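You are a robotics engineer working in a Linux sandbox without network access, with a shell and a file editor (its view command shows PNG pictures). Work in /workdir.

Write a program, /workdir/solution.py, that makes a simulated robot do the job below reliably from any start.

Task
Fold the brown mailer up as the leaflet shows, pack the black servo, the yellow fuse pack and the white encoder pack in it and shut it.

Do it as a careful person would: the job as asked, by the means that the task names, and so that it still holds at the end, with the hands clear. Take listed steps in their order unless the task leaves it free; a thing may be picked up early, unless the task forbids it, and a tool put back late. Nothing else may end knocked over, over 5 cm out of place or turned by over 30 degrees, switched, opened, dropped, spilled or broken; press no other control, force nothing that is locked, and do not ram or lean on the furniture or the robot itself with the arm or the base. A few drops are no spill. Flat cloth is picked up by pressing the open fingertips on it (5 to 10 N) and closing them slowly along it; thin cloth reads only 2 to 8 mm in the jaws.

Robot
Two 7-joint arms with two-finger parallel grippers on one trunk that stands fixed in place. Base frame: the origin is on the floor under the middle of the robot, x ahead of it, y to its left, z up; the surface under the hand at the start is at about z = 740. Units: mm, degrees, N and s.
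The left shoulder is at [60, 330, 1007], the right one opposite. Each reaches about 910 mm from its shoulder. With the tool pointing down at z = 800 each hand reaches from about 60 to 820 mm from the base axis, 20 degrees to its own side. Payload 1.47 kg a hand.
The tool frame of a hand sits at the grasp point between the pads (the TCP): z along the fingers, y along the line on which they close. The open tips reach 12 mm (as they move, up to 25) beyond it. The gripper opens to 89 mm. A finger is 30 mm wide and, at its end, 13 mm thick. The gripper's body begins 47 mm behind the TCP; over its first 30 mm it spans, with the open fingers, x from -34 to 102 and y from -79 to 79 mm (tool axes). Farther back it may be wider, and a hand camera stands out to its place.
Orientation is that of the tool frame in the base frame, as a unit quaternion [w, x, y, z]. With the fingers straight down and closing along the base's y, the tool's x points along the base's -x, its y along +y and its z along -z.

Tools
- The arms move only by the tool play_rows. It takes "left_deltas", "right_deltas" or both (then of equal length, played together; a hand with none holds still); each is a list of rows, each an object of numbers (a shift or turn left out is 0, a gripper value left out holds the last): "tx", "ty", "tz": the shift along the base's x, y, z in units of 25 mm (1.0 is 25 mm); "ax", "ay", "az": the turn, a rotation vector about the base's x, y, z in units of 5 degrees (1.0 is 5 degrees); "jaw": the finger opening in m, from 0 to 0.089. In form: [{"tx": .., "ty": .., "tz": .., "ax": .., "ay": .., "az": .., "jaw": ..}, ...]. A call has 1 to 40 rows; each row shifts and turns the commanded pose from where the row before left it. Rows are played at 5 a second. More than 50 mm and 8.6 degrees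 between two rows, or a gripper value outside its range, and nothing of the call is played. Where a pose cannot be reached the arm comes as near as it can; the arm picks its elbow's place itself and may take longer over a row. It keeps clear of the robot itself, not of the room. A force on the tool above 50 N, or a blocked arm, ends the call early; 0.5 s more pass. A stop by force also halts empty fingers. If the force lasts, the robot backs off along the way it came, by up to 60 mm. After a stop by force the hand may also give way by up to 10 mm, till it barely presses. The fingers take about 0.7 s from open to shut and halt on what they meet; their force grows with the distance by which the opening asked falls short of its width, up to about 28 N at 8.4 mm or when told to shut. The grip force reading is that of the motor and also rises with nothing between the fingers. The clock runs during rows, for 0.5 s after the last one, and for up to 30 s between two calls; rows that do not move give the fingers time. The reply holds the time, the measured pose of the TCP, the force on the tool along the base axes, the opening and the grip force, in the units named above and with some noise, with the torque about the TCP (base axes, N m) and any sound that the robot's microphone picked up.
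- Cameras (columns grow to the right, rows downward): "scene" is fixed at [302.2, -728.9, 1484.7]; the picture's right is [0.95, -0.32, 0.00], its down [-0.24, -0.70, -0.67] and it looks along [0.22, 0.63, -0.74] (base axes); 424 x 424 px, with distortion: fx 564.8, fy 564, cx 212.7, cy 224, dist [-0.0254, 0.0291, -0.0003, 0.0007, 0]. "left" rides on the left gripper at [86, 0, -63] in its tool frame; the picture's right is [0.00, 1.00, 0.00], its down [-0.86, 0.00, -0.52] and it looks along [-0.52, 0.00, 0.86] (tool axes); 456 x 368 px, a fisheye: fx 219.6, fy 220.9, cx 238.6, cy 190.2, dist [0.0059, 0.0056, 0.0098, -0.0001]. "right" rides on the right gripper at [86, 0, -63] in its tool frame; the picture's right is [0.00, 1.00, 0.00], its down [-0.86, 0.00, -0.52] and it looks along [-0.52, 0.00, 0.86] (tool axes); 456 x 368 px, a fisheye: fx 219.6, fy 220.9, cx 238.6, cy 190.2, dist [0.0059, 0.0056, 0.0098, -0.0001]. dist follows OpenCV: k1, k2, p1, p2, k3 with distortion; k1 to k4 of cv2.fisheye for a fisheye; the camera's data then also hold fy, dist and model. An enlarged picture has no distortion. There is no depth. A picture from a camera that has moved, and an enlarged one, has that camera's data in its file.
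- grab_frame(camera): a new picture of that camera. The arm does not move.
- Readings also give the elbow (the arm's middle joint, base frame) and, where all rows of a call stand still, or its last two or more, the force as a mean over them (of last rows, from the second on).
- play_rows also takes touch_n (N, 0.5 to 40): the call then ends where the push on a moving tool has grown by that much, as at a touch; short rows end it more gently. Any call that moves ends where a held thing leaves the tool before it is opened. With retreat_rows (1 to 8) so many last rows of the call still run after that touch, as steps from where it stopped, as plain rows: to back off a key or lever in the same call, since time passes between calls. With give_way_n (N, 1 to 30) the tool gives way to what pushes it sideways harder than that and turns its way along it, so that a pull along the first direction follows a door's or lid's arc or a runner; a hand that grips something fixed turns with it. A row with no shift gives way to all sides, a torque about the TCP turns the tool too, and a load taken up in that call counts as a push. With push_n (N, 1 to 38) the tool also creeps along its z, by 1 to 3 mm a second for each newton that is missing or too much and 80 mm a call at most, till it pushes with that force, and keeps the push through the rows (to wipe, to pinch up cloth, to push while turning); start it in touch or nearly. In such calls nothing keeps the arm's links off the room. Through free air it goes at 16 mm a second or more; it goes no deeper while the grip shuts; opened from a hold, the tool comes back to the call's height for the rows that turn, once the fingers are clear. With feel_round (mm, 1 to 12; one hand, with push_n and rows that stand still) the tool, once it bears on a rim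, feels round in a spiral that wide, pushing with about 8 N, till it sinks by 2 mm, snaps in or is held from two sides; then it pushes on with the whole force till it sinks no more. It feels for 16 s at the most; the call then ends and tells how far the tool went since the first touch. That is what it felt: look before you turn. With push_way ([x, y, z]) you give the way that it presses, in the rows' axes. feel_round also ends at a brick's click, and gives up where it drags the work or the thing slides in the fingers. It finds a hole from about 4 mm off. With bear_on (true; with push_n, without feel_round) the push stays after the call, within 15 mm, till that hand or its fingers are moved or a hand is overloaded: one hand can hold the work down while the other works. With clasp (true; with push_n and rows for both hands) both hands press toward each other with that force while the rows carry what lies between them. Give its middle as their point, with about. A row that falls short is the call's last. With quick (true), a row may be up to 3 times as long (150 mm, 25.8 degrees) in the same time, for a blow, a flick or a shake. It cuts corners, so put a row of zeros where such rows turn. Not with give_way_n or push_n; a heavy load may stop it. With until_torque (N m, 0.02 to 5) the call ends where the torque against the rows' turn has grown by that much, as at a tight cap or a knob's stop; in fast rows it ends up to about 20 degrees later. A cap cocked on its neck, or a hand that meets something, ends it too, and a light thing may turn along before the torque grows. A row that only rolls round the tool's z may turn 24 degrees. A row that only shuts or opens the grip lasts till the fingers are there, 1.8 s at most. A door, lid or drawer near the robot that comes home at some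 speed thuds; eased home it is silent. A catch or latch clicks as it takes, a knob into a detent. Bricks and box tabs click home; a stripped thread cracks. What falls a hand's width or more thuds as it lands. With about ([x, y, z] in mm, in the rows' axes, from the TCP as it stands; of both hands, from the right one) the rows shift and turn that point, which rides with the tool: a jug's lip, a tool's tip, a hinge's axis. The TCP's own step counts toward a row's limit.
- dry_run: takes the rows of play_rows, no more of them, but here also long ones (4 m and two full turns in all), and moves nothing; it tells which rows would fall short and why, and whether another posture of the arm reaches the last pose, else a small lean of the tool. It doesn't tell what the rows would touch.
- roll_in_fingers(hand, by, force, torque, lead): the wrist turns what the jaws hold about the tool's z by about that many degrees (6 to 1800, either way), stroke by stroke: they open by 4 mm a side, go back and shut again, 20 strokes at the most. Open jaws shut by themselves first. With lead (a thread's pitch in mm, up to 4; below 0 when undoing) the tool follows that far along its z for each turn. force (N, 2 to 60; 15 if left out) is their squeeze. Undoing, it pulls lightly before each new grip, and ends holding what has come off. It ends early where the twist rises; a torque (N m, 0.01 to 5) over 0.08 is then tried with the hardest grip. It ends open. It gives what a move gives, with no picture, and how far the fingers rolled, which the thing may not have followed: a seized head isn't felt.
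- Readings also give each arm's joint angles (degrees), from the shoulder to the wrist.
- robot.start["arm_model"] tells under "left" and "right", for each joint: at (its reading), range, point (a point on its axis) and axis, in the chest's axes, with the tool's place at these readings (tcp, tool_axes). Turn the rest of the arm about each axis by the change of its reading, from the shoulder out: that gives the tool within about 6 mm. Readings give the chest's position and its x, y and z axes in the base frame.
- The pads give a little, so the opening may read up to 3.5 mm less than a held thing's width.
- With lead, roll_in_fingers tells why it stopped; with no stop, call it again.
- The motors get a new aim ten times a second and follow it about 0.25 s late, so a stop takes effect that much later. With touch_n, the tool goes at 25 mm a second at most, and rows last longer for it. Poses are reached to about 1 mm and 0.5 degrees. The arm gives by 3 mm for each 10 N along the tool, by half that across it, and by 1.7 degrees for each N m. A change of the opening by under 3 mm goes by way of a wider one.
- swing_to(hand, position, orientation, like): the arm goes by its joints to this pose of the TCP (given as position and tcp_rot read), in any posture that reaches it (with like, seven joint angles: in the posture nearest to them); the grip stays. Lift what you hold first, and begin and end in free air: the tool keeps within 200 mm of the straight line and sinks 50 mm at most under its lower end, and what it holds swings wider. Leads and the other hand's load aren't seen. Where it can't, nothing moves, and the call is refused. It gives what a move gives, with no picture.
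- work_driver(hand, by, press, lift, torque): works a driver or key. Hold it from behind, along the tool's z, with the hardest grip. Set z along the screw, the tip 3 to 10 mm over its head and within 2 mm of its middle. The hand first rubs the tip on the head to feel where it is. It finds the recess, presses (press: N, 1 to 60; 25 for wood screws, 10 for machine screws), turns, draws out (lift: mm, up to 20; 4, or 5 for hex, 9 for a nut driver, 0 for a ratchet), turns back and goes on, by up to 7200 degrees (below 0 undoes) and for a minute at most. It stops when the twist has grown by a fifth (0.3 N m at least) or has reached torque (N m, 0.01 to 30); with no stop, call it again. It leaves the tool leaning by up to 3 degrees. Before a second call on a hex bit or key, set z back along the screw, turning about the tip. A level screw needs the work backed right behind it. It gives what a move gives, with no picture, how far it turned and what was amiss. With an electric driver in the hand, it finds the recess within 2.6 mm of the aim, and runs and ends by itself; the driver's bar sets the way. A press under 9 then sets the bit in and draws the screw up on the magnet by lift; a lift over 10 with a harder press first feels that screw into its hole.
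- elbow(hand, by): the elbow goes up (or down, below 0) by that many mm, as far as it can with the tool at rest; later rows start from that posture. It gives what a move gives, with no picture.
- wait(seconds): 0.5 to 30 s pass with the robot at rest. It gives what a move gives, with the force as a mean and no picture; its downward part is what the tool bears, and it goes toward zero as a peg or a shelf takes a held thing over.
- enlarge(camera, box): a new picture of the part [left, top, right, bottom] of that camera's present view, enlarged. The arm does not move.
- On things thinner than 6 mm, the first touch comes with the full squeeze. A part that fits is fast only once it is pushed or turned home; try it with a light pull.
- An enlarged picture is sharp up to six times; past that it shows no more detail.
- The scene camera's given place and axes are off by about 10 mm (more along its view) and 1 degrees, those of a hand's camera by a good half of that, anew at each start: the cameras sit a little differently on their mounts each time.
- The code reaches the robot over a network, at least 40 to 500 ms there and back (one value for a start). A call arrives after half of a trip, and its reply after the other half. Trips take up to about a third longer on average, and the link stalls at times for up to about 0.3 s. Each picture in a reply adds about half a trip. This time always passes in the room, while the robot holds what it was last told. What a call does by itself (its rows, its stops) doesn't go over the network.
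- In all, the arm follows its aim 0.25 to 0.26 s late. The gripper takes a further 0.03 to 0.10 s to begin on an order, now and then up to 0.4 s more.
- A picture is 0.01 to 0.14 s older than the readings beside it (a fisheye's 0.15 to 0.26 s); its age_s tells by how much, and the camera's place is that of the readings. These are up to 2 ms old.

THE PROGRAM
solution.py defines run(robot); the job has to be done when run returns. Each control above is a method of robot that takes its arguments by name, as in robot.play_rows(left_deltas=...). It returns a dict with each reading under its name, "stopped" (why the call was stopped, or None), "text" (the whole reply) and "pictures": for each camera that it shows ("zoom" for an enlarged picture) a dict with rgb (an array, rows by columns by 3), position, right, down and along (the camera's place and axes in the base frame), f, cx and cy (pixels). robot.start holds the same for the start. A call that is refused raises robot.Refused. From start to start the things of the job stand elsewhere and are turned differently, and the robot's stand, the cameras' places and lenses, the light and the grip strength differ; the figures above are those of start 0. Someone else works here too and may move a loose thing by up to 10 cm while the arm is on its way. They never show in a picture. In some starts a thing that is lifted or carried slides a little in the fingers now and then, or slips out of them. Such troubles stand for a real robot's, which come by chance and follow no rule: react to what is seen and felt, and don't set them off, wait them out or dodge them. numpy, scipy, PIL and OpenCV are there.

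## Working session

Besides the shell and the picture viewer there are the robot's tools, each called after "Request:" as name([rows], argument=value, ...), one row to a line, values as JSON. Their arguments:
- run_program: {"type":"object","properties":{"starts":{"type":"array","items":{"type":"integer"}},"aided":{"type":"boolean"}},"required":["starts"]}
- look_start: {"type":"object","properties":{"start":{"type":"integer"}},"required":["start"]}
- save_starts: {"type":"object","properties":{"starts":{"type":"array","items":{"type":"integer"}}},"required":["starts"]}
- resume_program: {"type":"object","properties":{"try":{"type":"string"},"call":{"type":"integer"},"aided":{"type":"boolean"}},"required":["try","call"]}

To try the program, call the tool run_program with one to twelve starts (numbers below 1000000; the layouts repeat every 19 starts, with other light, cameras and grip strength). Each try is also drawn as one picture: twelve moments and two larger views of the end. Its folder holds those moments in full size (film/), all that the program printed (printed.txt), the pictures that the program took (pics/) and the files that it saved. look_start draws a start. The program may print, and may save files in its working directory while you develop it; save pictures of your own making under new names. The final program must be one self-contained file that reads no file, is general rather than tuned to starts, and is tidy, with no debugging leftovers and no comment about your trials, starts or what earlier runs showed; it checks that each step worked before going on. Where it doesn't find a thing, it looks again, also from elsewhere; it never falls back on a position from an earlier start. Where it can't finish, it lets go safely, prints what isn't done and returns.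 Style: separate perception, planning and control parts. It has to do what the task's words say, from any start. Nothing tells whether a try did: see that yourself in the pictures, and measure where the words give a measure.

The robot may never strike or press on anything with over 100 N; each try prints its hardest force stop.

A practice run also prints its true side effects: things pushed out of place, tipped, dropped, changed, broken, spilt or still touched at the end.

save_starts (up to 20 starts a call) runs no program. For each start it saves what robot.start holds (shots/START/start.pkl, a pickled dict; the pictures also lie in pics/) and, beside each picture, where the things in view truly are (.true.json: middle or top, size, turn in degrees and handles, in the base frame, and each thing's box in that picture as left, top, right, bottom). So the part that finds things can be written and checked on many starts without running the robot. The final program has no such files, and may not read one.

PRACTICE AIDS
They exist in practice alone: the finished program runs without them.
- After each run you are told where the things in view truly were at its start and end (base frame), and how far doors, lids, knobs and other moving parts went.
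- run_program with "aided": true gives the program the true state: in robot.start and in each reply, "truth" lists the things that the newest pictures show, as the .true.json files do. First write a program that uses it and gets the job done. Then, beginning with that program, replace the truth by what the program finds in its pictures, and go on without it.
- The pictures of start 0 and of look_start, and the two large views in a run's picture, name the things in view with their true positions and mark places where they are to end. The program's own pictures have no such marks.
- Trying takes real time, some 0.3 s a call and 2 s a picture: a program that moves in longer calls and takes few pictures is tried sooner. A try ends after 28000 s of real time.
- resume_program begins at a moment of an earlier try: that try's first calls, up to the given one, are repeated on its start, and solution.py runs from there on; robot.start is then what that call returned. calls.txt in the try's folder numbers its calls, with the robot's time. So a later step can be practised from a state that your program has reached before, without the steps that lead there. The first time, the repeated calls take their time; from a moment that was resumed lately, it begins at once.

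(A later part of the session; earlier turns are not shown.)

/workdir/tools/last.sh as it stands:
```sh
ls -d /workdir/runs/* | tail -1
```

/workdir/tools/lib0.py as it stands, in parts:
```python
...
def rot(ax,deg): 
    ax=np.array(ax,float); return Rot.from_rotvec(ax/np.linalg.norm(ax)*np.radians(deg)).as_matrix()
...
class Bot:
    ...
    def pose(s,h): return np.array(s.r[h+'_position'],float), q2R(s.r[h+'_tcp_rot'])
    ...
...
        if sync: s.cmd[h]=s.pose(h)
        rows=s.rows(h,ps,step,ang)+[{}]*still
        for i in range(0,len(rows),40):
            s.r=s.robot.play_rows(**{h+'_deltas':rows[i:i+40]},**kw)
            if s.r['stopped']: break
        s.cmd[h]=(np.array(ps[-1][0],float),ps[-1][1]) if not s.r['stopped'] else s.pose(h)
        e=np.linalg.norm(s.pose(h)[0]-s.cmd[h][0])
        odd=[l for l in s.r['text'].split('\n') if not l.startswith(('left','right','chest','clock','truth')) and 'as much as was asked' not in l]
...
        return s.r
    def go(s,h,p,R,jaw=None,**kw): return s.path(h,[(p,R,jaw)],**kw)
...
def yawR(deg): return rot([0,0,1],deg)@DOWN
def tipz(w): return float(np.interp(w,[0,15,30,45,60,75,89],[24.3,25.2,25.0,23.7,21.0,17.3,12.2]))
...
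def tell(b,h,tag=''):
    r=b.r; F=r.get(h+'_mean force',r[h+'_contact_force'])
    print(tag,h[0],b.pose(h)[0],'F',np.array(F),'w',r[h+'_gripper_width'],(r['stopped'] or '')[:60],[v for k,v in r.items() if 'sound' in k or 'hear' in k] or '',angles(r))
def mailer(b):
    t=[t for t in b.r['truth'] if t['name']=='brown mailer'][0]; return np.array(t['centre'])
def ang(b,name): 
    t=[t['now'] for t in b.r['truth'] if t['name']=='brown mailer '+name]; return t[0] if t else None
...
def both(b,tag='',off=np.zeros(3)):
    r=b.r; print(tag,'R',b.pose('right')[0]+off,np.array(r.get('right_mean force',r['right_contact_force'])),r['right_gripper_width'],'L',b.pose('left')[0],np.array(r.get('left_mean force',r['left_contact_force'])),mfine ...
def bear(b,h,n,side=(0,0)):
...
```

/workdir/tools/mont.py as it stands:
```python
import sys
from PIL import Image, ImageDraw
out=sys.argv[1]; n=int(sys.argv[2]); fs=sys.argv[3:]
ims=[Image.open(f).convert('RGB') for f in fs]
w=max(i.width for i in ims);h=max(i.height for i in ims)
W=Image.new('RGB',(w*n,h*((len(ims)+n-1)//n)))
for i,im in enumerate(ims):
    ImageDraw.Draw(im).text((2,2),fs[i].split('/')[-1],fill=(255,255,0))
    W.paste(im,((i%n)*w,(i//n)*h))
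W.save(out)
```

Request:
run_program(starts=[9])

```text
start 9: the program crashed; ended at 120 s after 81 calls; force stops 0; side effects: none; picture: runs/018_start9/film.png
truly, at the start (base frame, mm): brown mailer middle [539.0, -54.0, 741.0], turned -90.0 degrees; black servo middle [510.0, 264.0, 750.0], turned 41.0 degrees; brown mailer inside top [543.0, -54.0, 743.0], turned -90.0 degrees; yellow fuse pack middle [620.0, 228.0, 748.0], turned 67.0 degrees; white encoder pack middle [613.0, -462.0, 749.0], turned -114.0 degrees; brown mailer left front ear middle [452.0, 56.0, 741.0], turned to -0.0 degrees (shut 90.0, open 0.0); brown mailer left inner wall middle [538.0, 135.0, 741.0], turned to 0.0 degrees (shut 90.0, open 0.0); brown mailer left wall top middle [538.0, 101.0, 741.0], turned to 0.0 degrees (shut 90.0, open 0.0); brown mailer left outer wall middle [538.0, 66.0, 741.0], turned to -0.0 degrees (shut 90.0, open 0.0); brown mailer right front ear middle [453.0, -164.0, 741.0], turned to -0.0 degrees (shut 90.0, open 0.0); brown mailer right outer wall middle [539.0, -174.0, 741.0], turned to -0.0 degrees (shut 90.0, open 0.0); brown mailer right wall top middle [539.0, -209.0, 741.0], turned to 0.0 degrees (shut 90.0, open 0.0); brown mailer front wall middle [451.0, -54.0, 741.0], turned to 0.0 degrees (shut 90.0, open 0.0); brown mailer right inner wall middle [540.0, -243.0, 741.0], turned to 0.0 degrees (shut 90.0, open 0.0); brown mailer left back ear middle [625.0, 57.0, 741.0], turned to 0.0 degrees (shut 90.0, open 0.0); brown mailer right back ear middle [626.0, -163.0, 741.0], turned to 0.0 degrees (shut 90.0, open 0.0)
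truly, at the end (base frame, mm): brown mailer middle [539.0, -54.0, 741.0], turned -90.0 degrees; black servo middle [510.0, 264.0, 750.0], turned 41.0 degrees; brown mailer inside top [543.0, -54.0, 743.0], turned -90.0 degrees; yellow fuse pack middle [620.0, 228.0, 748.0], turned 67.0 degrees; white encoder pack middle [613.0, -462.0, 749.0], turned -114.0 degrees; brown mailer right front ear middle [453.0, -164.0, 741.0], turned to -0.0 degrees (shut 90.0, open 0.0); brown mailer right inner wall middle [540.0, -243.0, 741.0], turned to 0.0 degrees (shut 90.0, open 0.0); brown mailer right wall top middle [539.0, -209.0, 741.0], turned to 0.0 degrees (shut 90.0, open 0.0); brown mailer right outer wall middle [539.0, -174.0, 741.0], turned to -0.0 degrees (shut 90.0, open 0.0); brown mailer left front ear middle [452.0, 56.0, 741.0], turned to -0.0 degrees (shut 90.0, open 0.0); brown mailer left inner wall middle [538.0, 135.0, 741.0], turned to 0.0 degrees (shut 90.0, open 0.0); brown mailer left wall top middle [538.0, 101.0, 741.0], turned to 0.0 degrees (shut 90.0, open 0.0); brown mailer left outer wall middle [538.0, 66.0, 741.0], turned to -0.0 degrees (shut 90.0, open 0.0); brown mailer front wall middle [451.0, -54.0, 741.0], turned to 0.0 degrees (shut 90.0, open 0.0); brown mailer left back ear middle [625.0, 57.0, 741.0], turned to 0.0 degrees (shut 90.0, open 0.0); brown mailer right back ear middle [626.0, -163.0, 741.0], turned to 0.0 degrees (shut 90.0, open 0.0)
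truly, parts that move: brown mailer left front ear turns from 90 (shut) to 0 (open) degrees: -0 at the start, -0 to -0 on the way, -0 at the end; brown mailer left inner wall turns from 90 (shut) to 0 (open) degrees: 0 at the start, 0 to 0 on the way, 0 at the end; brown mailer left wall top turns from 90 (shut) to 0 (open) degrees: 0 at the start, 0 to 0 on the way, 0 at the end; brown mailer left outer wall turns from 90 (shut) to 0 (open) degrees: -0 at the start, -0 to -0 on the way, -0 at the end; brown mailer right front ear turns from 90 (shut) to 0 (open) degrees: -0 at the start, -0 to -0 on the way, -0 at the end; brown mailer right outer wall turns from 90 (shut) to 0 (open) degrees: -0 at the start, -0 to -0 on the way, -0 at the end; brown mailer right wall top turns from 90 (shut) to 0 (open) degrees: 0 at the start, 0 to 0 on the way, 0 at the end; brown mailer front wall turns from 90 (shut) to 0 (open) degrees: 0 at the start, 0 to 0 on the way, 0 at the end
outer 0 dir [-0.0, 0.004, 1.0] h 24.30 corner z 0.00 [-1.05, 0.12, 3.08] 0.1
outer 10 dir [-0.002, 0.173, 0.985] h 25.10 corner z 0.04 [-0.83, 0.09, 3.27] 0.1
outer 20 dir [-0.004, 0.339, 0.941] h 25.30 corner z 0.24 [-1.02, -0.09, 3.03] 0.1
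outer 35 dir [0.004, 0.574, 0.819] h 24.70 corner z 1.07 [-0.97, 0.09, 3.02] 0.1
outer 50 dir [0.0, 0.767, 0.642] h 22.50 corner z 1.91 [-0.68, -0.08, 3.18] 0.1
outer 65 dir [-0.004, 0.907, 0.421] h 28.90 corner z 12.77 [-0.89, 0.33, 3.38] 0.1
side 10 dir [-0.176, 0.001, 0.984] h 26.60 corner z 0.04 [-1.12, 0.12, 3.12] 0.1
side 20 dir [-0.345, -0.003, 0.938] h 28.00 corner z 0.01 [-1.16, 0.12, 3.1] 0.1
side 35 dir [-0.576, -0.001, 0.818] h 28.40 corner z -0.10 [-1.06, 0.26, 3.03] 0.1
side 50 dir [-0.766, 0.001, 0.643] h 27.00 corner z -0.11 [-0.68, -0.11, 2.94] 0.1
side 65 dir [-0.908, -0.004, 0.42] h 23.90 corner z 0.08 [-0.77, -0.24, 2.81] 0.1
inner 0 dir [0.0, -0.006, 1.0] h 15.00 corner z -0.25 [-0.64, 0.11, 2.59] 80.5
inner 8 dir [0.0, -0.144, 0.99] h 9.00 corner z -0.56 [-0.45, 0.55, 2.67] 80.6
inner 16 dir [0.001, -0.278, 0.96] h 2.90 corner z -0.83 [-0.74, 0.48, 2.49] 81.0
inner 30 dir [0.004, -0.503, 0.864] h -7.90 corner z -1.17 [-0.3, 1.73, 2.15] 80.9
!! right off 23 []
Traceback (most recent call last):
  File "solution.py", line 121, in run
    probe('inner %d'%t,R,80,[0,s*40,tipz(80)],(385,-340))
    ~~~~~^^^^^^^^^^^^^^^^^^^^^^^^^^^^^^^^^^^^^^^^^^^^^^^^
  File "solution.py", line 111, in probe
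    print(tag,'dir',np.round(d,3).tolist(),'h %.2f'%(p[2]-740),'corner z %.2f'%((p+Rm@o)[2]-740),b.r['right_mean force'],b.r['right_gripper_width'])
                                                                                                 ~~~^^^^^^^^^^^^^^^^^^^^
KeyError: 'right_mean force'
```

```bash
cd /workdir; cat > tmp/e.py <<'E'
def run(robot):
    b=Bot(robot)
    b.go('right',[440,-200,900],yawR(-135),80)
    b.go('right',[440,-130,900],yawR(-269.7),80)
    robot.grab_frame(camera='right')
    b.go('left',[600,50,900],yawR(100),0)
    RL=rot([1,0,0],-35)@yawR(180)
    P=np.array([556,-45,760.])
    b.go('left',P-RL[:,2]*24,RL,0)
    b.go('left',P-[0,0,22]-RL[:,2]*24,RL,step=3,touch_n=3)
    bear(b,'left',20,(1.5,0))
    for name,R,w,o in [('side',yawR(-179.7),0,[15,0,24.3]),('rubber',rot([0,1,0],-3.0)@yawR(-269.7),80,[0,40,tipz(80)])]:
        off=R@np.array(o)
        m=mailer(b); xe=m[0]-119; y=m[1]-32
        b.go('right',np.array([xe-4,y,790])-off,R,w)
        b.go('right',np.array([xe-4,y,747])-off,R,w)
        b.go('right',np.array([xe-4,y,735])-off,R,step=2,touch_n=2)
        t=b.pose('right')[0]+off; print(name,'tip',t)
        t[2]-=1.2
        t[0]=xe+3
        b.go('right',t-off,R,step=1.5); both(b,'in',off)
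        hx=t[0]+62
        def arc(a,r=63): a=np.radians(a); return np.array([hx-r*np.cos(a),y,t[2]+r*np.sin(a)])
        b.path('right',[(arc(a,62-min(a,8)*0.15)-off,R) for a in (3,8,15,23,31,39,47)]); both(b,'up',off)
        b.go('right',arc(47)-off+[-40,0,0],R,still=3); tell(b,'right','rel')
        b.r=robot.wait(seconds=10); tell(b,'right','10s')
        if ang(b,'front wall')>8: break
    else: return
    R=rot([0,1,0],0)@yawR(-179.7); off=R@np.array([15,0,24.3])
    b.go('right',np.array([hx-80,y,800])-off,R,0,still=3)
    hx=mailer(b)[0]-56
    for A in (70,90,110,130,150):
        a0=ang(b,'front wall')
        def pt(a,r=50): a=np.radians(a); return np.array([hx-r*np.cos(a)-1.5*np.sin(a),y,741.4+r*np.sin(a)-1.5*np.cos(a)])
        def pp(a,r=63): return pt(a,r)-[0,0,min(12,r*np.sin(np.radians(a)))] if a<=90 else pt(a,r-12)
        b.go('right',pp(a0)-[10,0,0]-off,R)
        b.path('right',[(pp(a)-off,R) for a in np.linspace(a0,A,12)],step=8,still=4); tell(b,'right',A)
        b.path('right',[(pt(a,85)-off,R) for a in np.linspace(A,25,6)],step=15,still=2); tell(b,'right','rel')
        b.r=robot.wait(seconds=3); tell(b,'right','3s')
        b.r=robot.wait(seconds=15); tell(b,'right','18s')
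E
cat tools/lib0.py tmp/e.py > solution.py
```

```text
(no output)
```

Request:
run_program(starts=[9], aided=true)

```text
start 9: the program ran to its end; ended at 65 s after 23 calls; force stops 1, the hardest at 50 N; side effects: mailer is still touched; picture: runs/019_start9/film.png
truly, at the start (base frame, mm): brown mailer middle [539.0, -54.0, 741.0], turned -90.0 degrees; black servo middle [510.0, 264.0, 750.0], turned 41.0 degrees; brown mailer inside top [543.0, -54.0, 743.0], turned -90.0 degrees; yellow fuse pack middle [620.0, 228.0, 748.0], turned 67.0 degrees; white encoder pack middle [613.0, -462.0, 749.0], turned -114.0 degrees; brown mailer left front ear middle [452.0, 56.0, 741.0], turned to -0.0 degrees (shut 90.0, open 0.0); brown mailer left inner wall middle [538.0, 135.0, 741.0], turned to 0.0 degrees (shut 90.0, open 0.0); brown mailer left wall top middle [538.0, 101.0, 741.0], turned to 0.0 degrees (shut 90.0, open 0.0); brown mailer left outer wall middle [538.0, 66.0, 741.0], turned to -0.0 degrees (shut 90.0, open 0.0); brown mailer right front ear middle [453.0, -164.0, 741.0], turned to -0.0 degrees (shut 90.0, open 0.0); brown mailer right outer wall middle [539.0, -174.0, 741.0], turned to -0.0 degrees (shut 90.0, open 0.0); brown mailer right wall top middle [539.0, -209.0, 741.0], turned to 0.0 degrees (shut 90.0, open 0.0); brown mailer front wall middle [451.0, -54.0, 741.0], turned to 0.0 degrees (shut 90.0, open 0.0); brown mailer right inner wall middle [540.0, -243.0, 741.0], turned to 0.0 degrees (shut 90.0, open 0.0); brown mailer left back ear middle [625.0, 57.0, 741.0], turned to 0.0 degrees (shut 90.0, open 0.0); brown mailer right back ear middle [626.0, -163.0, 741.0], turned to 0.0 degrees (shut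 90.0, open 0.0)
truly, at the end (base frame, mm): brown mailer middle [550.0, -56.0, 741.0], turned -88.0 degrees; black servo middle [510.0, 264.0, 750.0], turned 41.0 degrees; brown mailer inside top [554.0, -56.0, 743.0], turned -88.0 degrees; yellow fuse pack middle [620.0, 228.0, 748.0], turned 67.0 degrees; white encoder pack middle [613.0, -462.0, 749.0], turned -114.0 degrees; brown mailer front wall middle [463.0, -58.0, 746.0], turned to 7.7 degrees (shut 90.0, open 0.0); brown mailer back wall middle [638.0, -53.0, 741.0], turned to -0.0 degrees (shut 90.0, open 0.0); brown mailer left outer wall middle [546.0, 64.0, 742.0], turned to 0.2 degrees (shut 90.0, open 0.0); brown mailer right front ear middle [467.0, -168.0, 746.0], turned to -0.0 degrees (shut 90.0, open 0.0); brown mailer left back ear middle [633.0, 57.0, 742.0], turned to 0.1 degrees (shut 90.0, open 0.0); brown mailer left front ear middle [460.0, 51.0, 746.0], turned to 0.0 degrees (shut 90.0, open 0.0); brown mailer left wall top middle [545.0, 99.0, 742.0], turned to -0.0 degrees (shut 90.0, open 0.0); brown mailer right outer wall middle [554.0, -176.0, 742.0], turned to 0.0 degrees (shut 90.0, open 0.0); brown mailer right back ear middle [640.0, -163.0, 742.0], turned to 0.0 degrees (shut 90.0, open 0.0); brown mailer left inner wall middle [544.0, 133.0, 742.0], turned to -0.0 degrees (shut 90.0, open 0.0); brown mailer lid middle [725.0, -50.0, 741.0], turned to 0.0 degrees (shut 90.0, open 0.0)
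truly, parts that move: brown mailer left front ear turns from 90 (shut) to 0 (open) degrees: -0 at the start, -0 to -0 on the way, 0 at the end; brown mailer left inner wall turns from 90 (shut) to 0 (open) degrees: 0 at the start, 0 to 0 on the way, -0 at the end; brown mailer left wall top turns from 90 (shut) to 0 (open) degrees: 0 at the start, 0 to 0 on the way, -0 at the end; brown mailer left outer wall turns from 90 (shut) to 0 (open) degrees: -0 at the start, -0 to 0.5 on the way, 0.2 at the end; brown mailer right front ear turns from 90 (shut) to 0 (open) degrees: -0 at the start, -0 to -0 on the way, -0 at the end; brown mailer right outer wall turns from 90 (shut) to 0 (open) degrees: -0 at the start, -0 to -0 on the way, 0 at the end; brown mailer right wall top turns from 90 (shut) to 0 (open) degrees: 0 at the start, 0 to 0 on the way, -0 at the end; brown mailer front wall turns from 90 (shut) to 0 (open) degrees: 0 at the start, 0 to 28.4 on the way, 7.7 at the end
   bear [0. 0.] [-4.7  3.6 17. ] [557.8 -31.9 765.9]
   bear [-3.1  1.8] [-1.   1.1 19. ] [557.7 -31.8 765.9]
   bear [-1.3  0.6] [ 0.5 -0.3 19.1] [557.6 -31.7 765.9]
side tip [416.2 -86.8 740.2]
in R [421.2 -86.7 740.1] [-7.8 -1.   7.3] 0.0 L [557.6 -31.7 765.9] [ 0.8 -0.6 19.7] [ 1.5 -0.9] M540,-55,741/-90.0/0
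!! right off 0 ['stops so far: 1, the hardest at 50 N', 'stopped in row 7 (left hand): the force on the tool passed its limit at 50 N (the readings are from after the stop); the commanded pose is now the measured one']
up R [429.7 -87.9 767.3] [-0.2 -0.5  0.2] 0.0 L [558.2 -31.5 767.7] [-1.4  1.5  4. ] [ 2.5 -1.3] M542,-55,741/-89.0/0 fw=3
!! right off 2 ['stops so far: 1, the hardest at 50 N']
rel r [387.1 -87.5 808.2] F [-0.2  0.1  0.5] w 0.0   M542,-55,741/-89.0/0 fw=3
10s r [387.2 -87.5 808.1] F [ 0. -0. -0.] w 0.0   M542,-55,741/-89.0/0 fw=3
!! right off 2 ['stops so far: 1, the hardest at 50 N']
!! right off 2 ['stops so far: 1, the hardest at 50 N']
!! right off 0 ['stops so far: 1, the hardest at 50 N']
rubber tip [418.4 -87.5 740.3]
!! right off 2 ['stops so far: 1, the hardest at 50 N']
in R [424.7 -87.9 740. ] [-4.2 -0.6  4. ] 80.5 L [559.5 -31.1 768. ] [ 0.1 -1.1  1.6] [ 4.  -1.7] M543,-55,741/-89.0/0 fw=4
!! right off 3 ['stops so far: 1, the hardest at 50 N']
up R [443.4 -87.6 782.6] [-5.  -1.6 -1.5] 80.5 L [563.  -30.3 772. ] [3.9 1.2 6.1] [13.7 -1. ] M551,-55,747/-88.0/5 bw=5 fw=28
!! right off 1 ['stops so far: 1, the hardest at 50 N']
rel r [444.3 -86.4 803.3] F [-0.1  0.2  0.2] w 79.6   M550,-56,741/-88.0/0 fw=8
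10s r [444.3 -86.4 803.3] F [ 0.1 -0.  -0.1] w 79.6   M550,-56,741/-88.0/0 fw=8
```

```bash
cd /workdir; D=$(sh tools/last.sh); ls $D/film; cat $D/calls.txt | tr '\n' ';'; python3 tools/mont.py tmp/a.png 3 $(ls $D/film/*.png | sed -n '7,12p')
```

```text
00_0s.png
01_8s.png
02_14s.png
03_20s.png
04_26s.png
05_31s.png
06_31s.png
07_43s.png
08_49s.png
09_54s.png
10_65s.png
11_65s.png
1 4.0 s play_rows;2 8.0 s play_rows;3 8.1 s grab_frame;4 11.3 s play_rows;5 14.1 s play_rows;6 16.0 s play_rows;7 18.4 s play_rows;8 20.2 s play_rows;9 22.0 s play_rows;10 25.0 s play_rows;11 25.9 s play_rows;12 27.6 s play_rows;13 29.4 s play_rows;14 31.3 s play_rows;15 32.6 s play_rows;16 43.2 s wait;17 46.2 s play_rows;18 47.2 s play_rows;19 48.7 s play_rows;20 50.5 s play_rows;21 52.5 s play_rows;22 54.0 s play_rows;23 64.6 s wait;
```

View /workdir/tmp/a.png

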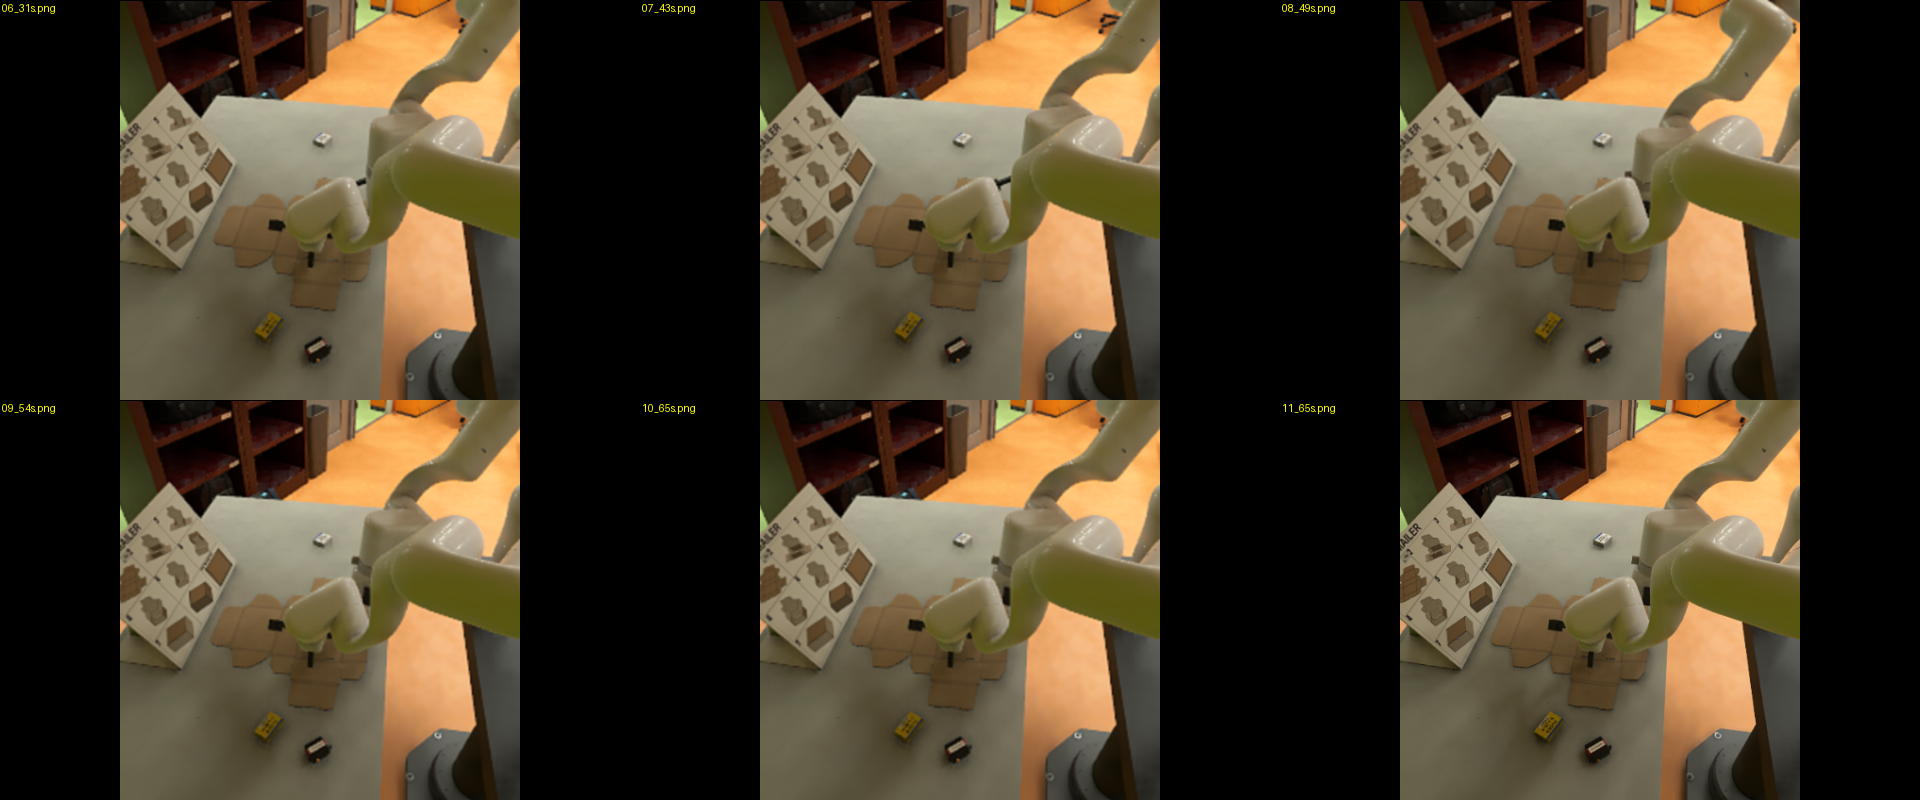

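```bash
cd /workdir; python3 - <<'E'
s=open('tools/lib0.py').read()
s=s.replace("'clock','truth')","'clock','truth','stops so far')")
open('tools/lib0.py','w').write(s)
s=open('tmp/e.py').read()
s=s.replace("('side',yawR(-179.7),0,[15,0,24.3]),","")
s=s.replace("R=rot([0,1,0],0)@yawR(-179.7); off=R@np.array([15,0,24.3])","R=yawR(-269.7); off=R@np.array([0,-6.5,24.3])")
s=s.replace("min(12,r*np","min(5,r*np").replace("bear(b,'left',20","bear(b,'left',18")
open('tmp/e.py','w').write(s)
E
cat tools/lib0.py tmp/e.py > solution.py
```

```text
(no output)
```

Request:
run_program(starts=[9], aided=true)

```text
start 9: the program ran to its end; ended at 42 s after 16 calls; force stops 0; side effects: mailer is still touched; picture: runs/020_start9/film.png
truly, at the start (base frame, mm): brown mailer middle [539.0, -54.0, 741.0], turned -90.0 degrees; black servo middle [510.0, 264.0, 750.0], turned 41.0 degrees; brown mailer inside top [543.0, -54.0, 743.0], turned -90.0 degrees; yellow fuse pack middle [620.0, 228.0, 748.0], turned 67.0 degrees; white encoder pack middle [613.0, -462.0, 749.0], turned -114.0 degrees; brown mailer left front ear middle [452.0, 56.0, 741.0], turned to -0.0 degrees (shut 90.0, open 0.0); brown mailer left inner wall middle [538.0, 135.0, 741.0], turned to 0.0 degrees (shut 90.0, open 0.0); brown mailer left wall top middle [538.0, 101.0, 741.0], turned to 0.0 degrees (shut 90.0, open 0.0); brown mailer left outer wall middle [538.0, 66.0, 741.0], turned to -0.0 degrees (shut 90.0, open 0.0); brown mailer right front ear middle [453.0, -164.0, 741.0], turned to -0.0 degrees (shut 90.0, open 0.0); brown mailer right outer wall middle [539.0, -174.0, 741.0], turned to -0.0 degrees (shut 90.0, open 0.0); brown mailer right wall top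 middle [539.0, -209.0, 741.0], turned to 0.0 degrees (shut 90.0, open 0.0); brown mailer front wall middle [451.0, -54.0, 741.0], turned to 0.0 degrees (shut 90.0, open 0.0); brown mailer right inner wall middle [540.0, -243.0, 741.0], turned to 0.0 degrees (shut 90.0, open 0.0); brown mailer left back ear middle [625.0, 57.0, 741.0], turned to 0.0 degrees (shut 90.0, open 0.0); brown mailer right back ear middle [626.0, -163.0, 741.0], turned to 0.0 degrees (shut 90.0, open 0.0)
truly, at the end (base frame, mm): brown mailer middle [540.0, -55.0, 741.0], turned -90.0 degrees; black servo middle [510.0, 264.0, 750.0], turned 41.0 degrees; brown mailer inside top [544.0, -55.0, 743.0], turned -90.0 degrees; yellow fuse pack middle [620.0, 228.0, 748.0], turned 67.0 degrees; white encoder pack middle [613.0, -462.0, 749.0], turned -114.0 degrees; brown mailer front wall middle [452.0, -55.0, 742.0], turned to 0.2 degrees (shut 90.0, open 0.0); brown mailer back wall middle [628.0, -54.0, 741.0], turned to 0.0 degrees (shut 90.0, open 0.0); brown mailer right front ear middle [454.0, -165.0, 742.0], turned to 0.0 degrees (shut 90.0, open 0.0); brown mailer left outer wall middle [540.0, 65.0, 742.0], turned to 0.1 degrees (shut 90.0, open 0.0); brown mailer left back ear middle [626.0, 56.0, 742.0], turned to 0.0 degrees (shut 90.0, open 0.0); brown mailer left wall top middle [539.0, 100.0, 742.0], turned to -0.0 degrees (shut 90.0, open 0.0); brown mailer left front ear middle [453.0, 55.0, 742.0], turned to 0.0 degrees (shut 90.0, open 0.0); brown mailer right outer wall middle [541.0, -175.0, 742.0], turned to 0.0 degrees (shut 90.0, open 0.0); brown mailer right back ear middle [627.0, -164.0, 742.0], turned to 0.0 degrees (shut 90.0, open 0.0); brown mailer lid middle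 [715.0, -54.0, 742.0], turned to -0.0 degrees (shut 90.0, open 0.0); brown mailer left inner wall middle [539.0, 134.0, 742.0], turned to -0.0 degrees (shut 90.0, open 0.0)
truly, parts that move: brown mailer left front ear turns from 90 (shut) to 0 (open) degrees: -0 at the start, -0 to -0 on the way, 0 at the end; brown mailer left inner wall turns from 90 (shut) to 0 (open) degrees: 0 at the start, 0 to 0 on the way, -0 at the end; brown mailer left wall top turns from 90 (shut) to 0 (open) degrees: 0 at the start, 0 to 0 on the way, -0 at the end; brown mailer left outer wall turns from 90 (shut) to 0 (open) degrees: -0 at the start, -0 to 0.1 on the way, 0.1 at the end; brown mailer right front ear turns from 90 (shut) to 0 (open) degrees: -0 at the start, -0 to -0 on the way, 0 at the end; brown mailer right outer wall turns from 90 (shut) to 0 (open) degrees: -0 at the start, -0 to -0 on the way, 0 at the end; brown mailer right wall top turns from 90 (shut) to 0 (open) degrees: 0 at the start, 0 to 0 on the way, -0 at the end; brown mailer front wall turns from 90 (shut) to 0 (open) degrees: 0 at the start, 0 to 0.2 on the way, 0.2 at the end
   bear [0. 0.] [-5.3  3.4 15.5] [557.8 -32.  766. ]
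   bear [-3.4  1.7] [-0.7  0.6 17.1] [557.7 -32.  766. ]
   bear [-1.1  0.3] [ 0.8 -0.7 17.8] [557.6 -31.9 765.9]
rubber tip [417.2 -87.7 740.3]
in R [421.6 -87.1 740.1] [-4.5  0.3  3.7] 81.2 L [557.5 -31.8 766.1] [ 2.5 -0.7 17.5] [ 1.2 -1. ] M540,-55,741/-90.0/0
up R [444.8 -87.6 783.7] [-0.2  0.   0.6] 80.1 L [557.5 -31.8 766. ] [ 2.1 -1.1 16.7] [ 1.5 -0.9] M540,-55,741/-90.0/0
rel r [441.6 -87.2 802.9] F [-0.3 -0.2  0. ] w 80.1   M540,-55,741/-90.0/0
10s r [441.6 -87.2 802.9] F [ 0.1  0.  -0. ] w 80.1   M540,-55,741/-90.0/0
```

```bash
cd /workdir; ls; cat tools/lib0.py; cat tmp/e.py; ls runs | tail -5
```

```text
pics
runs
shots
solution.py
start0
tmp
tools
import numpy as np, pickle, json, time
from scipy.spatial.transform import Rotation as Rot
np.set_printoptions(precision=1,suppress=True,linewidth=200)
def q2R(q): return Rot.from_quat([q[1],q[2],q[3],q[0]]).as_matrix()
def R2q(R):
    q=Rot.from_matrix(R).as_quat(); return [float(q[3]),float(q[0]),float(q[1]),float(q[2])]
def rot(ax,deg): 
    ax=np.array(ax,float); return Rot.from_rotvec(ax/np.linalg.norm(ax)*np.radians(deg)).as_matrix()
def unit(v): v=np.array(v,float); return v/np.linalg.norm(v)
def frame(z,x=None,y=None):
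    z=unit(z)
    if x is not None:
        x=np.array(x,float); x=unit(x-z*(x@z)); y=np.cross(z,x)
    else:
        y=np.array(y,float); y=unit(y-z*(y@z)); x=np.cross(y,z)
    return np.column_stack([x,y,z])
DOWN=frame([0,0,-1],[-1,0,0])
class Bot:
    def __init__(s,robot):
        s.robot=robot; s.r=robot.start; s.cmd={}; s.sync()
    def sync(s):
        for h in ('left','right'): s.cmd[h]=s.pose(h)
    def pose(s,h): return np.array(s.r[h+'_position'],float), q2R(s.r[h+'_tcp_rot'])
    def force(s,h): return np.array(s.r[h+'_contact_force'],float)
    def rows(s,h,ps,step=40,ang=8,n=None):
        """ps: list of (p,R,jaw) waypoints"""
        out=[]; p0,R0=s.cmd[h]
        for w in ps:
            p1,R1=np.array(w[0],float),w[1]
            rv=Rot.from_matrix(R1@R0.T).as_rotvec(degrees=True); d=p1-p0
            k=n or max(1,int(np.ceil(max(np.linalg.norm(d)/step,np.linalg.norm(rv)/ang))))
            r=dict(tx=d[0]/25/k,ty=d[1]/25/k,tz=d[2]/25/k,ax=rv[0]/5/k,ay=rv[1]/5/k,az=rv[2]/5/k)
            if len(w)>2 and w[2] is not None: r['jaw']=w[2]/1000
            out+=[dict(r) for _ in range(k)]; p0,R0=p1,R1
        return out
    def path(s,h,ps,step=40,ang=8,still=0,sync=False,**kw):
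        if sync: s.cmd[h]=s.pose(h)
        rows=s.rows(h,ps,step,ang)+[{}]*still
        for i in range(0,len(rows),40):
            s.r=s.robot.play_rows(**{h+'_deltas':rows[i:i+40]},**kw)
            if s.r['stopped']: break
        s.cmd[h]=(np.array(ps[-1][0],float),ps[-1][1]) if not s.r['stopped'] else s.pose(h)
        e=np.linalg.norm(s.pose(h)[0]-s.cmd[h][0])
        odd=[l for l in s.r['text'].split('\n') if not l.startswith(('left','right','chest','clock','truth','stops so far')) and 'as much as was asked' not in l]
        if e>13 or odd: print('!!',h,'off %.0f'%e,[l[:300] for l in odd])
        if e>16: s.cmd[h]=s.pose(h)
        return s.r
    def go(s,h,p,R,jaw=None,**kw): return s.path(h,[(p,R,jaw)],**kw)
    def show(s,h,tag=''):
        print(tag,'t%.0f'%s.r['clock'],h[0],s.pose(h)[0],'F',s.force(h),'w',s.r[h+'_gripper_width'],s.r['stopped'] or '',s.r.get('sound',''))
    def zoom(s,cam,P,half):
        c=s.robot.start['pictures'][cam] if cam=='scene' else s.robot.grab_frame(camera=cam)['pictures'][cam]
        u,v=project(c,np.array(P,float)[None])[0]; H,W=c['rgb'].shape[:2]
        hx=half; hy=half*H/W
        u=np.clip(u,hx,W-hx); v=np.clip(v,hy,H-hy)
        return s.robot.enlarge(camera=cam,box=[int(u-hx),int(v-hy),int(u+hx),int(v+hy)])
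def project(c,P):
    d=P-np.array(c['position']); X=d@np.array(c['right']); Y=d@np.array(c['down']); Z=d@np.array(c['along'])
    fy=c.get('fy',c['f'])
    if c.get('model')=='fisheye':
        r=np.hypot(X,Y)+1e-9; t=np.arctan2(r,Z); k=c['dist']; td=t*(1+k[0]*t**2+k[1]*t**4+k[2]*t**6+k[3]*t**8)
        x,y=X/r*td,Y/r*td
    else:
        x,y=X/Z,Y/Z
        if 'dist' in c:
            k=c['dist']; r2=x*x+y*y; g=1+k[0]*r2+k[1]*r2**2+k[4]*r2**3
            x,y=x*g+2*k[2]*x*y+k[3]*(r2+2*x*x),y*g+k[2]*(r2+2*y*y)+2*k[3]*x*y
    return np.stack([c['f']*x+c['cx'],fy*y+c['cy']],-1)
def yawR(deg): return rot([0,0,1],deg)@DOWN
def tipz(w): return float(np.interp(w,[0,15,30,45,60,75,89],[24.3,25.2,25.0,23.7,21.0,17.3,12.2]))
SH={'left':'L','right':'R','front':'f','back':'b','wall':'w','ear':'e','outer':'o','inner':'i','top':'t','lid':'lid','wing':'g','tuck':'tuck','flap':''}
def angles(r):
    o=[]
    for t in sorted(r.get('truth',[]),key=lambda t:t['name']):
        if 'now' in t and abs(t['now'])>0.6: o.append('%s=%.0f'%(''.join(SH[w] for w in t['name'].split()[2:]),t['now']))
        elif t['name']=='brown mailer': o.append('M%s/%s/%s'%(','.join('%.0f'%x for x in t['centre']),t['yaw'],t['tilt']))
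    return ' '.join(o)
def tell(b,h,tag=''):
    r=b.r; F=r.get(h+'_mean force',r[h+'_contact_force'])
    print(tag,h[0],b.pose(h)[0],'F',np.array(F),'w',r[h+'_gripper_width'],(r['stopped'] or '')[:60],[v for k,v in r.items() if 'sound' in k or 'hear' in k] or '',angles(r))
def mailer(b):
    t=[t for t in b.r['truth'] if t['name']=='brown mailer'][0]; return np.array(t['centre'])
def ang(b,name): 
    t=[t['now'] for t in b.r['truth'] if t['name']=='brown mailer '+name]; return t[0] if t else None
def mfine(b):
    T0={t['name']:np.array(t.get('pivot',t.get('centre',t.get('top')))) for t in b.robot.start['truth'] if 'mailer' in t['name']}
    d=[np.array(t.get('pivot',t.get('centre',t.get('top'))))-T0[t['name']] for t in b.r['truth'] if t['name'] in T0]
    return np.mean(d,0)[:2]
def both(b,tag='',off=np.zeros(3)):
    r=b.r; print(tag,'R',b.pose('right')[0]+off,np.array(r.get('right_mean force',r['right_contact_force'])),r['right_gripper_width'],'L',b.pose('left')[0],np.array(r.get('left_mean force',r['left_contact_force'])),mfine(b),angles(r))
def bear(b,h,n,side=(0,0)):
    sh=np.zeros(2)
    for k in range(4):
        rows=[dict(tx=sh[0]/75,ty=sh[1]/75)]*3+[{}]*(6 if k==0 else 3)
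        b.r=b.robot.play_rows(**{h+'_deltas':rows},push_n=n,push_way=[0,0,-1],bear_on=True)
        F=np.array(b.r[h+'_mean force']); e=F[:2]-side
        print('   bear',sh,F,b.pose(h)[0])
        if np.linalg.norm(e)<1.5: break
        sh=e*0.5
    b.cmd[h]=b.pose(h)
def run(robot):
    b=Bot(robot)
    b.go('right',[440,-200,900],yawR(-135),80)
    b.go('right',[440,-130,900],yawR(-269.7),80)
    robot.grab_frame(camera='right')
    b.go('left',[600,50,900],yawR(100),0)
    RL=rot([1,0,0],-35)@yawR(180)
    P=np.array([556,-45,760.])
    b.go('left',P-RL[:,2]*24,RL,0)
    b.go('left',P-[0,0,22]-RL[:,2]*24,RL,step=3,touch_n=3)
    bear(b,'left',18,(1.5,0))
    for name,R,w,o in [('rubber',rot([0,1,0],-3.0)@yawR(-269.7),80,[0,40,tipz(80)])]:
        off=R@np.array(o)
        m=mailer(b); xe=m[0]-119; y=m[1]-32
        b.go('right',np.array([xe-4,y,790])-off,R,w)
        b.go('right',np.array([xe-4,y,747])-off,R,w)
        b.go('right',np.array([xe-4,y,735])-off,R,step=2,touch_n=2)
        t=b.pose('right')[0]+off; print(name,'tip',t)
        t[2]-=1.2
        t[0]=xe+3
        b.go('right',t-off,R,step=1.5); both(b,'in',off)
        hx=t[0]+62
        def arc(a,r=63): a=np.radians(a); return np.array([hx-r*np.cos(a),y,t[2]+r*np.sin(a)])
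        b.path('right',[(arc(a,62-min(a,8)*0.15)-off,R) for a in (3,8,15,23,31,39,47)]); both(b,'up',off)
        b.go('right',arc(47)-off+[-40,0,0],R,still=3); tell(b,'right','rel')
        b.r=robot.wait(seconds=10); tell(b,'right','10s')
        if ang(b,'front wall')>8: break
    else: return
    R=yawR(-269.7); off=R@np.array([0,-6.5,24.3])
    b.go('right',np.array([hx-80,y,800])-off,R,0,still=3)
    hx=mailer(b)[0]-56
    for A in (70,90,110,130,150):
        a0=ang(b,'front wall')
        def pt(a,r=50): a=np.radians(a); return np.array([hx-r*np.cos(a)-1.5*np.sin(a),y,741.4+r*np.sin(a)-1.5*np.cos(a)])
        def pp(a,r=63): return pt(a,r)-[0,0,min(5,r*np.sin(np.radians(a)))] if a<=90 else pt(a,r-12)
        b.go('right',pp(a0)-[10,0,0]-off,R)
        b.path('right',[(pp(a)-off,R) for a in np.linspace(a0,A,12)],step=8,still=4); tell(b,'right',A)
        b.path('right',[(pt(a,85)-off,R) for a in np.linspace(A,25,6)],step=15,still=2); tell(b,'right','rel')
        b.r=robot.wait(seconds=3); tell(b,'right','3s')
        b.r=robot.wait(seconds=15); tell(b,'right','18s')
016_start9
017_start9
018_start9
019_start9
020_start9
```

View /workdir/start0/pics/000_scene.png

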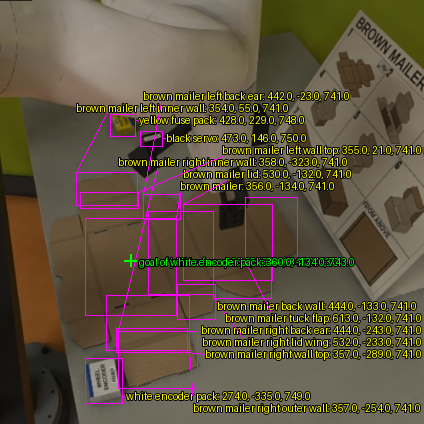

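```bash
cd /workdir; ls tmp pics tools runs/020_start9 runs/001*; cat shots/9/pics/000_scene.true.json | head -c 5000
```

```text
pics:

runs/020_start9:
calls.txt
film
film.png
pics
printed.txt
solution.py

tmp:
a.png
b.png
e.py
g.py
scenes0.png
scenes12.png

tools:
last.sh
lib0.py
mont.py
rect.py
summ.py
{"time_s": 0.0, "things": [{"name": "brown mailer", "centre": [539.0, -54.0, 741.0], "size": [176.0, 113.0, 3.0], "yaw": -90.0, "tilt": 0, "foot_top_z": [740.0, 743.0], "box": [190, 221, 245, 280]}, {"name": "black servo", "centre": [510.0, 264.0, 750.0], "size": [54.0, 40.0, 20.0], "yaw": 41.0, "tilt": 0, "foot_top_z": [740.0, 760.0], "box": [196, 357, 224, 385]}, {"name": "brown mailer inside", "top": [543.0, -54.0, 743.0], "size": [132.0, 86.0], "yaw": -90.0}, {"name": "yellow fuse pack", "centre": [620.0, 228.0, 748.0], "size": [56.0, 36.0, 17.0], "yaw": 67.0, "tilt": 0, "foot_top_z": [740.0, 757.0], "box": [142, 330, 174, 364]}, {"name": "white encoder pack", "centre": [613.0, -462.0, 749.0], "size": [52.0, 42.0, 19.0], "yaw": -114.0, "tilt": 0, "foot_top_z": [740.0, 759.0], "box": [205, 141, 225, 158]}, {"name": "brown mailer left front ear", "centre": [452.0, 56.0, 741.0], "handles": [[456.0, 75.0, 741.0]], "moves": "turns", "axis": [1.0, 0.0, 0.0], "pivot": [450.0, 31.0, 741.0], "now": -0.0, "shut_open": [90.0, 0.0], "box": [237, 279, 265, 301]}, {"name": "brown mailer left inner wall", "centre": [538.0, 135.0, 741.0], "handles": [[538.0, 159.0, 741.0]], "moves": "turns", "axis": [1.0, 0.0, 0.0], "pivot": [538.0, 104.0, 741.0], "now": 0.0, "shut_open": [90.0, 0.0], "box": [180, 299, 233, 331]}, {"name": "brown mailer left wall top", "centre": [538.0, 101.0, 741.0], "moves": "turns", "axis": [1.0, 0.0, 0.0], "pivot": [538.0, 98.0, 741.0], "now": 0.0, "shut_open":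 [90.0, 0.0], "box": [185, 297, 233, 305]}, {"name": "brown mailer left outer wall", "centre": [538.0, 66.0, 741.0], "moves": "turns", "axis": [1.0, 0.0, 0.0], "pivot": [539.0, 35.0, 741.0], "now": -0.0, "shut_open": [90.0, 0.0], "box": [184, 274, 238, 304]}, {"name": "brown mailer right front ear", "centre": [453.0, -164.0, 741.0], "handles": [[457.0, -183.0, 741.0]], "moves": "turns", "axis": [-1.0, 0.0, 0.0], "pivot": [450.0, -139.0, 741.0], "now": -0.0, "shut_open": [90.0, 0.0]}, {"name": "brown mailer right outer wall", "centre": [539.0, -174.0, 741.0], "moves": "turns", "axis": [-1.0, 0.0, 0.0], "pivot": [539.0, -142.0, 741.0], "now": -0.0, "shut_open": [90.0, 0.0], "box": [202, 205, 245, 226]}, {"name": "brown mailer right wall top", "centre": [539.0, -209.0, 741.0], "moves": "turns", "axis": [-1.0, 0.0, 0.0], "pivot": [539.0, -205.0, 741.0], "now": 0.0, "shut_open": [90.0, 0.0], "box": [208, 204, 243, 209]}, {"name": "brown mailer front wall", "centre": [451.0, -54.0, 741.0], "moves": "turns", "axis": [0.0, 1.0, 0.0], "pivot": [482.0, -54.0, 741.0], "now": 0.0, "shut_open": [90.0, 0.0], "box": [238, 228, 269, 283]}, {"name": "brown mailer right inner wall", "centre": [540.0, -243.0, 741.0], "handles": [[540.0, -266.0, 741.0]], "moves": "turns", "axis": [-1.0, 0.0, 0.0], "pivot": [539.0, -212.0, 741.0], "now": 0.0, "shut_open": [90.0, 0.0], "box": [208, 189, 243, 207]}, {"name": "brown mailer left back ear", "centre": [625.0, 57.0, 741.0], "handles": [[621.0, 76.0, 741.0]], "moves": "turns", "axis": [1.0, 0.0, 0.0], "pivot": [627.0, 31.0, 741.0], "now": 0.0, "shut_open": [90.0, 0.0], "box": [162, 270, 189, 291]}, {"name": "brown mailer right back ear", "centre": [626.0, -163.0, 741.0], "handles": [[622.0, -183.0, 741.0]], "moves": "turns", "axis": [-1.0, 0.0, 0.0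], "pivot": [628.0, -138.0, 741.0], "now": 0.0, "shut_open": [90.0, 0.0], "box": [179, 207, 204, 222]}]}ls: cannot access 'runs/001*': No such file or directory
```

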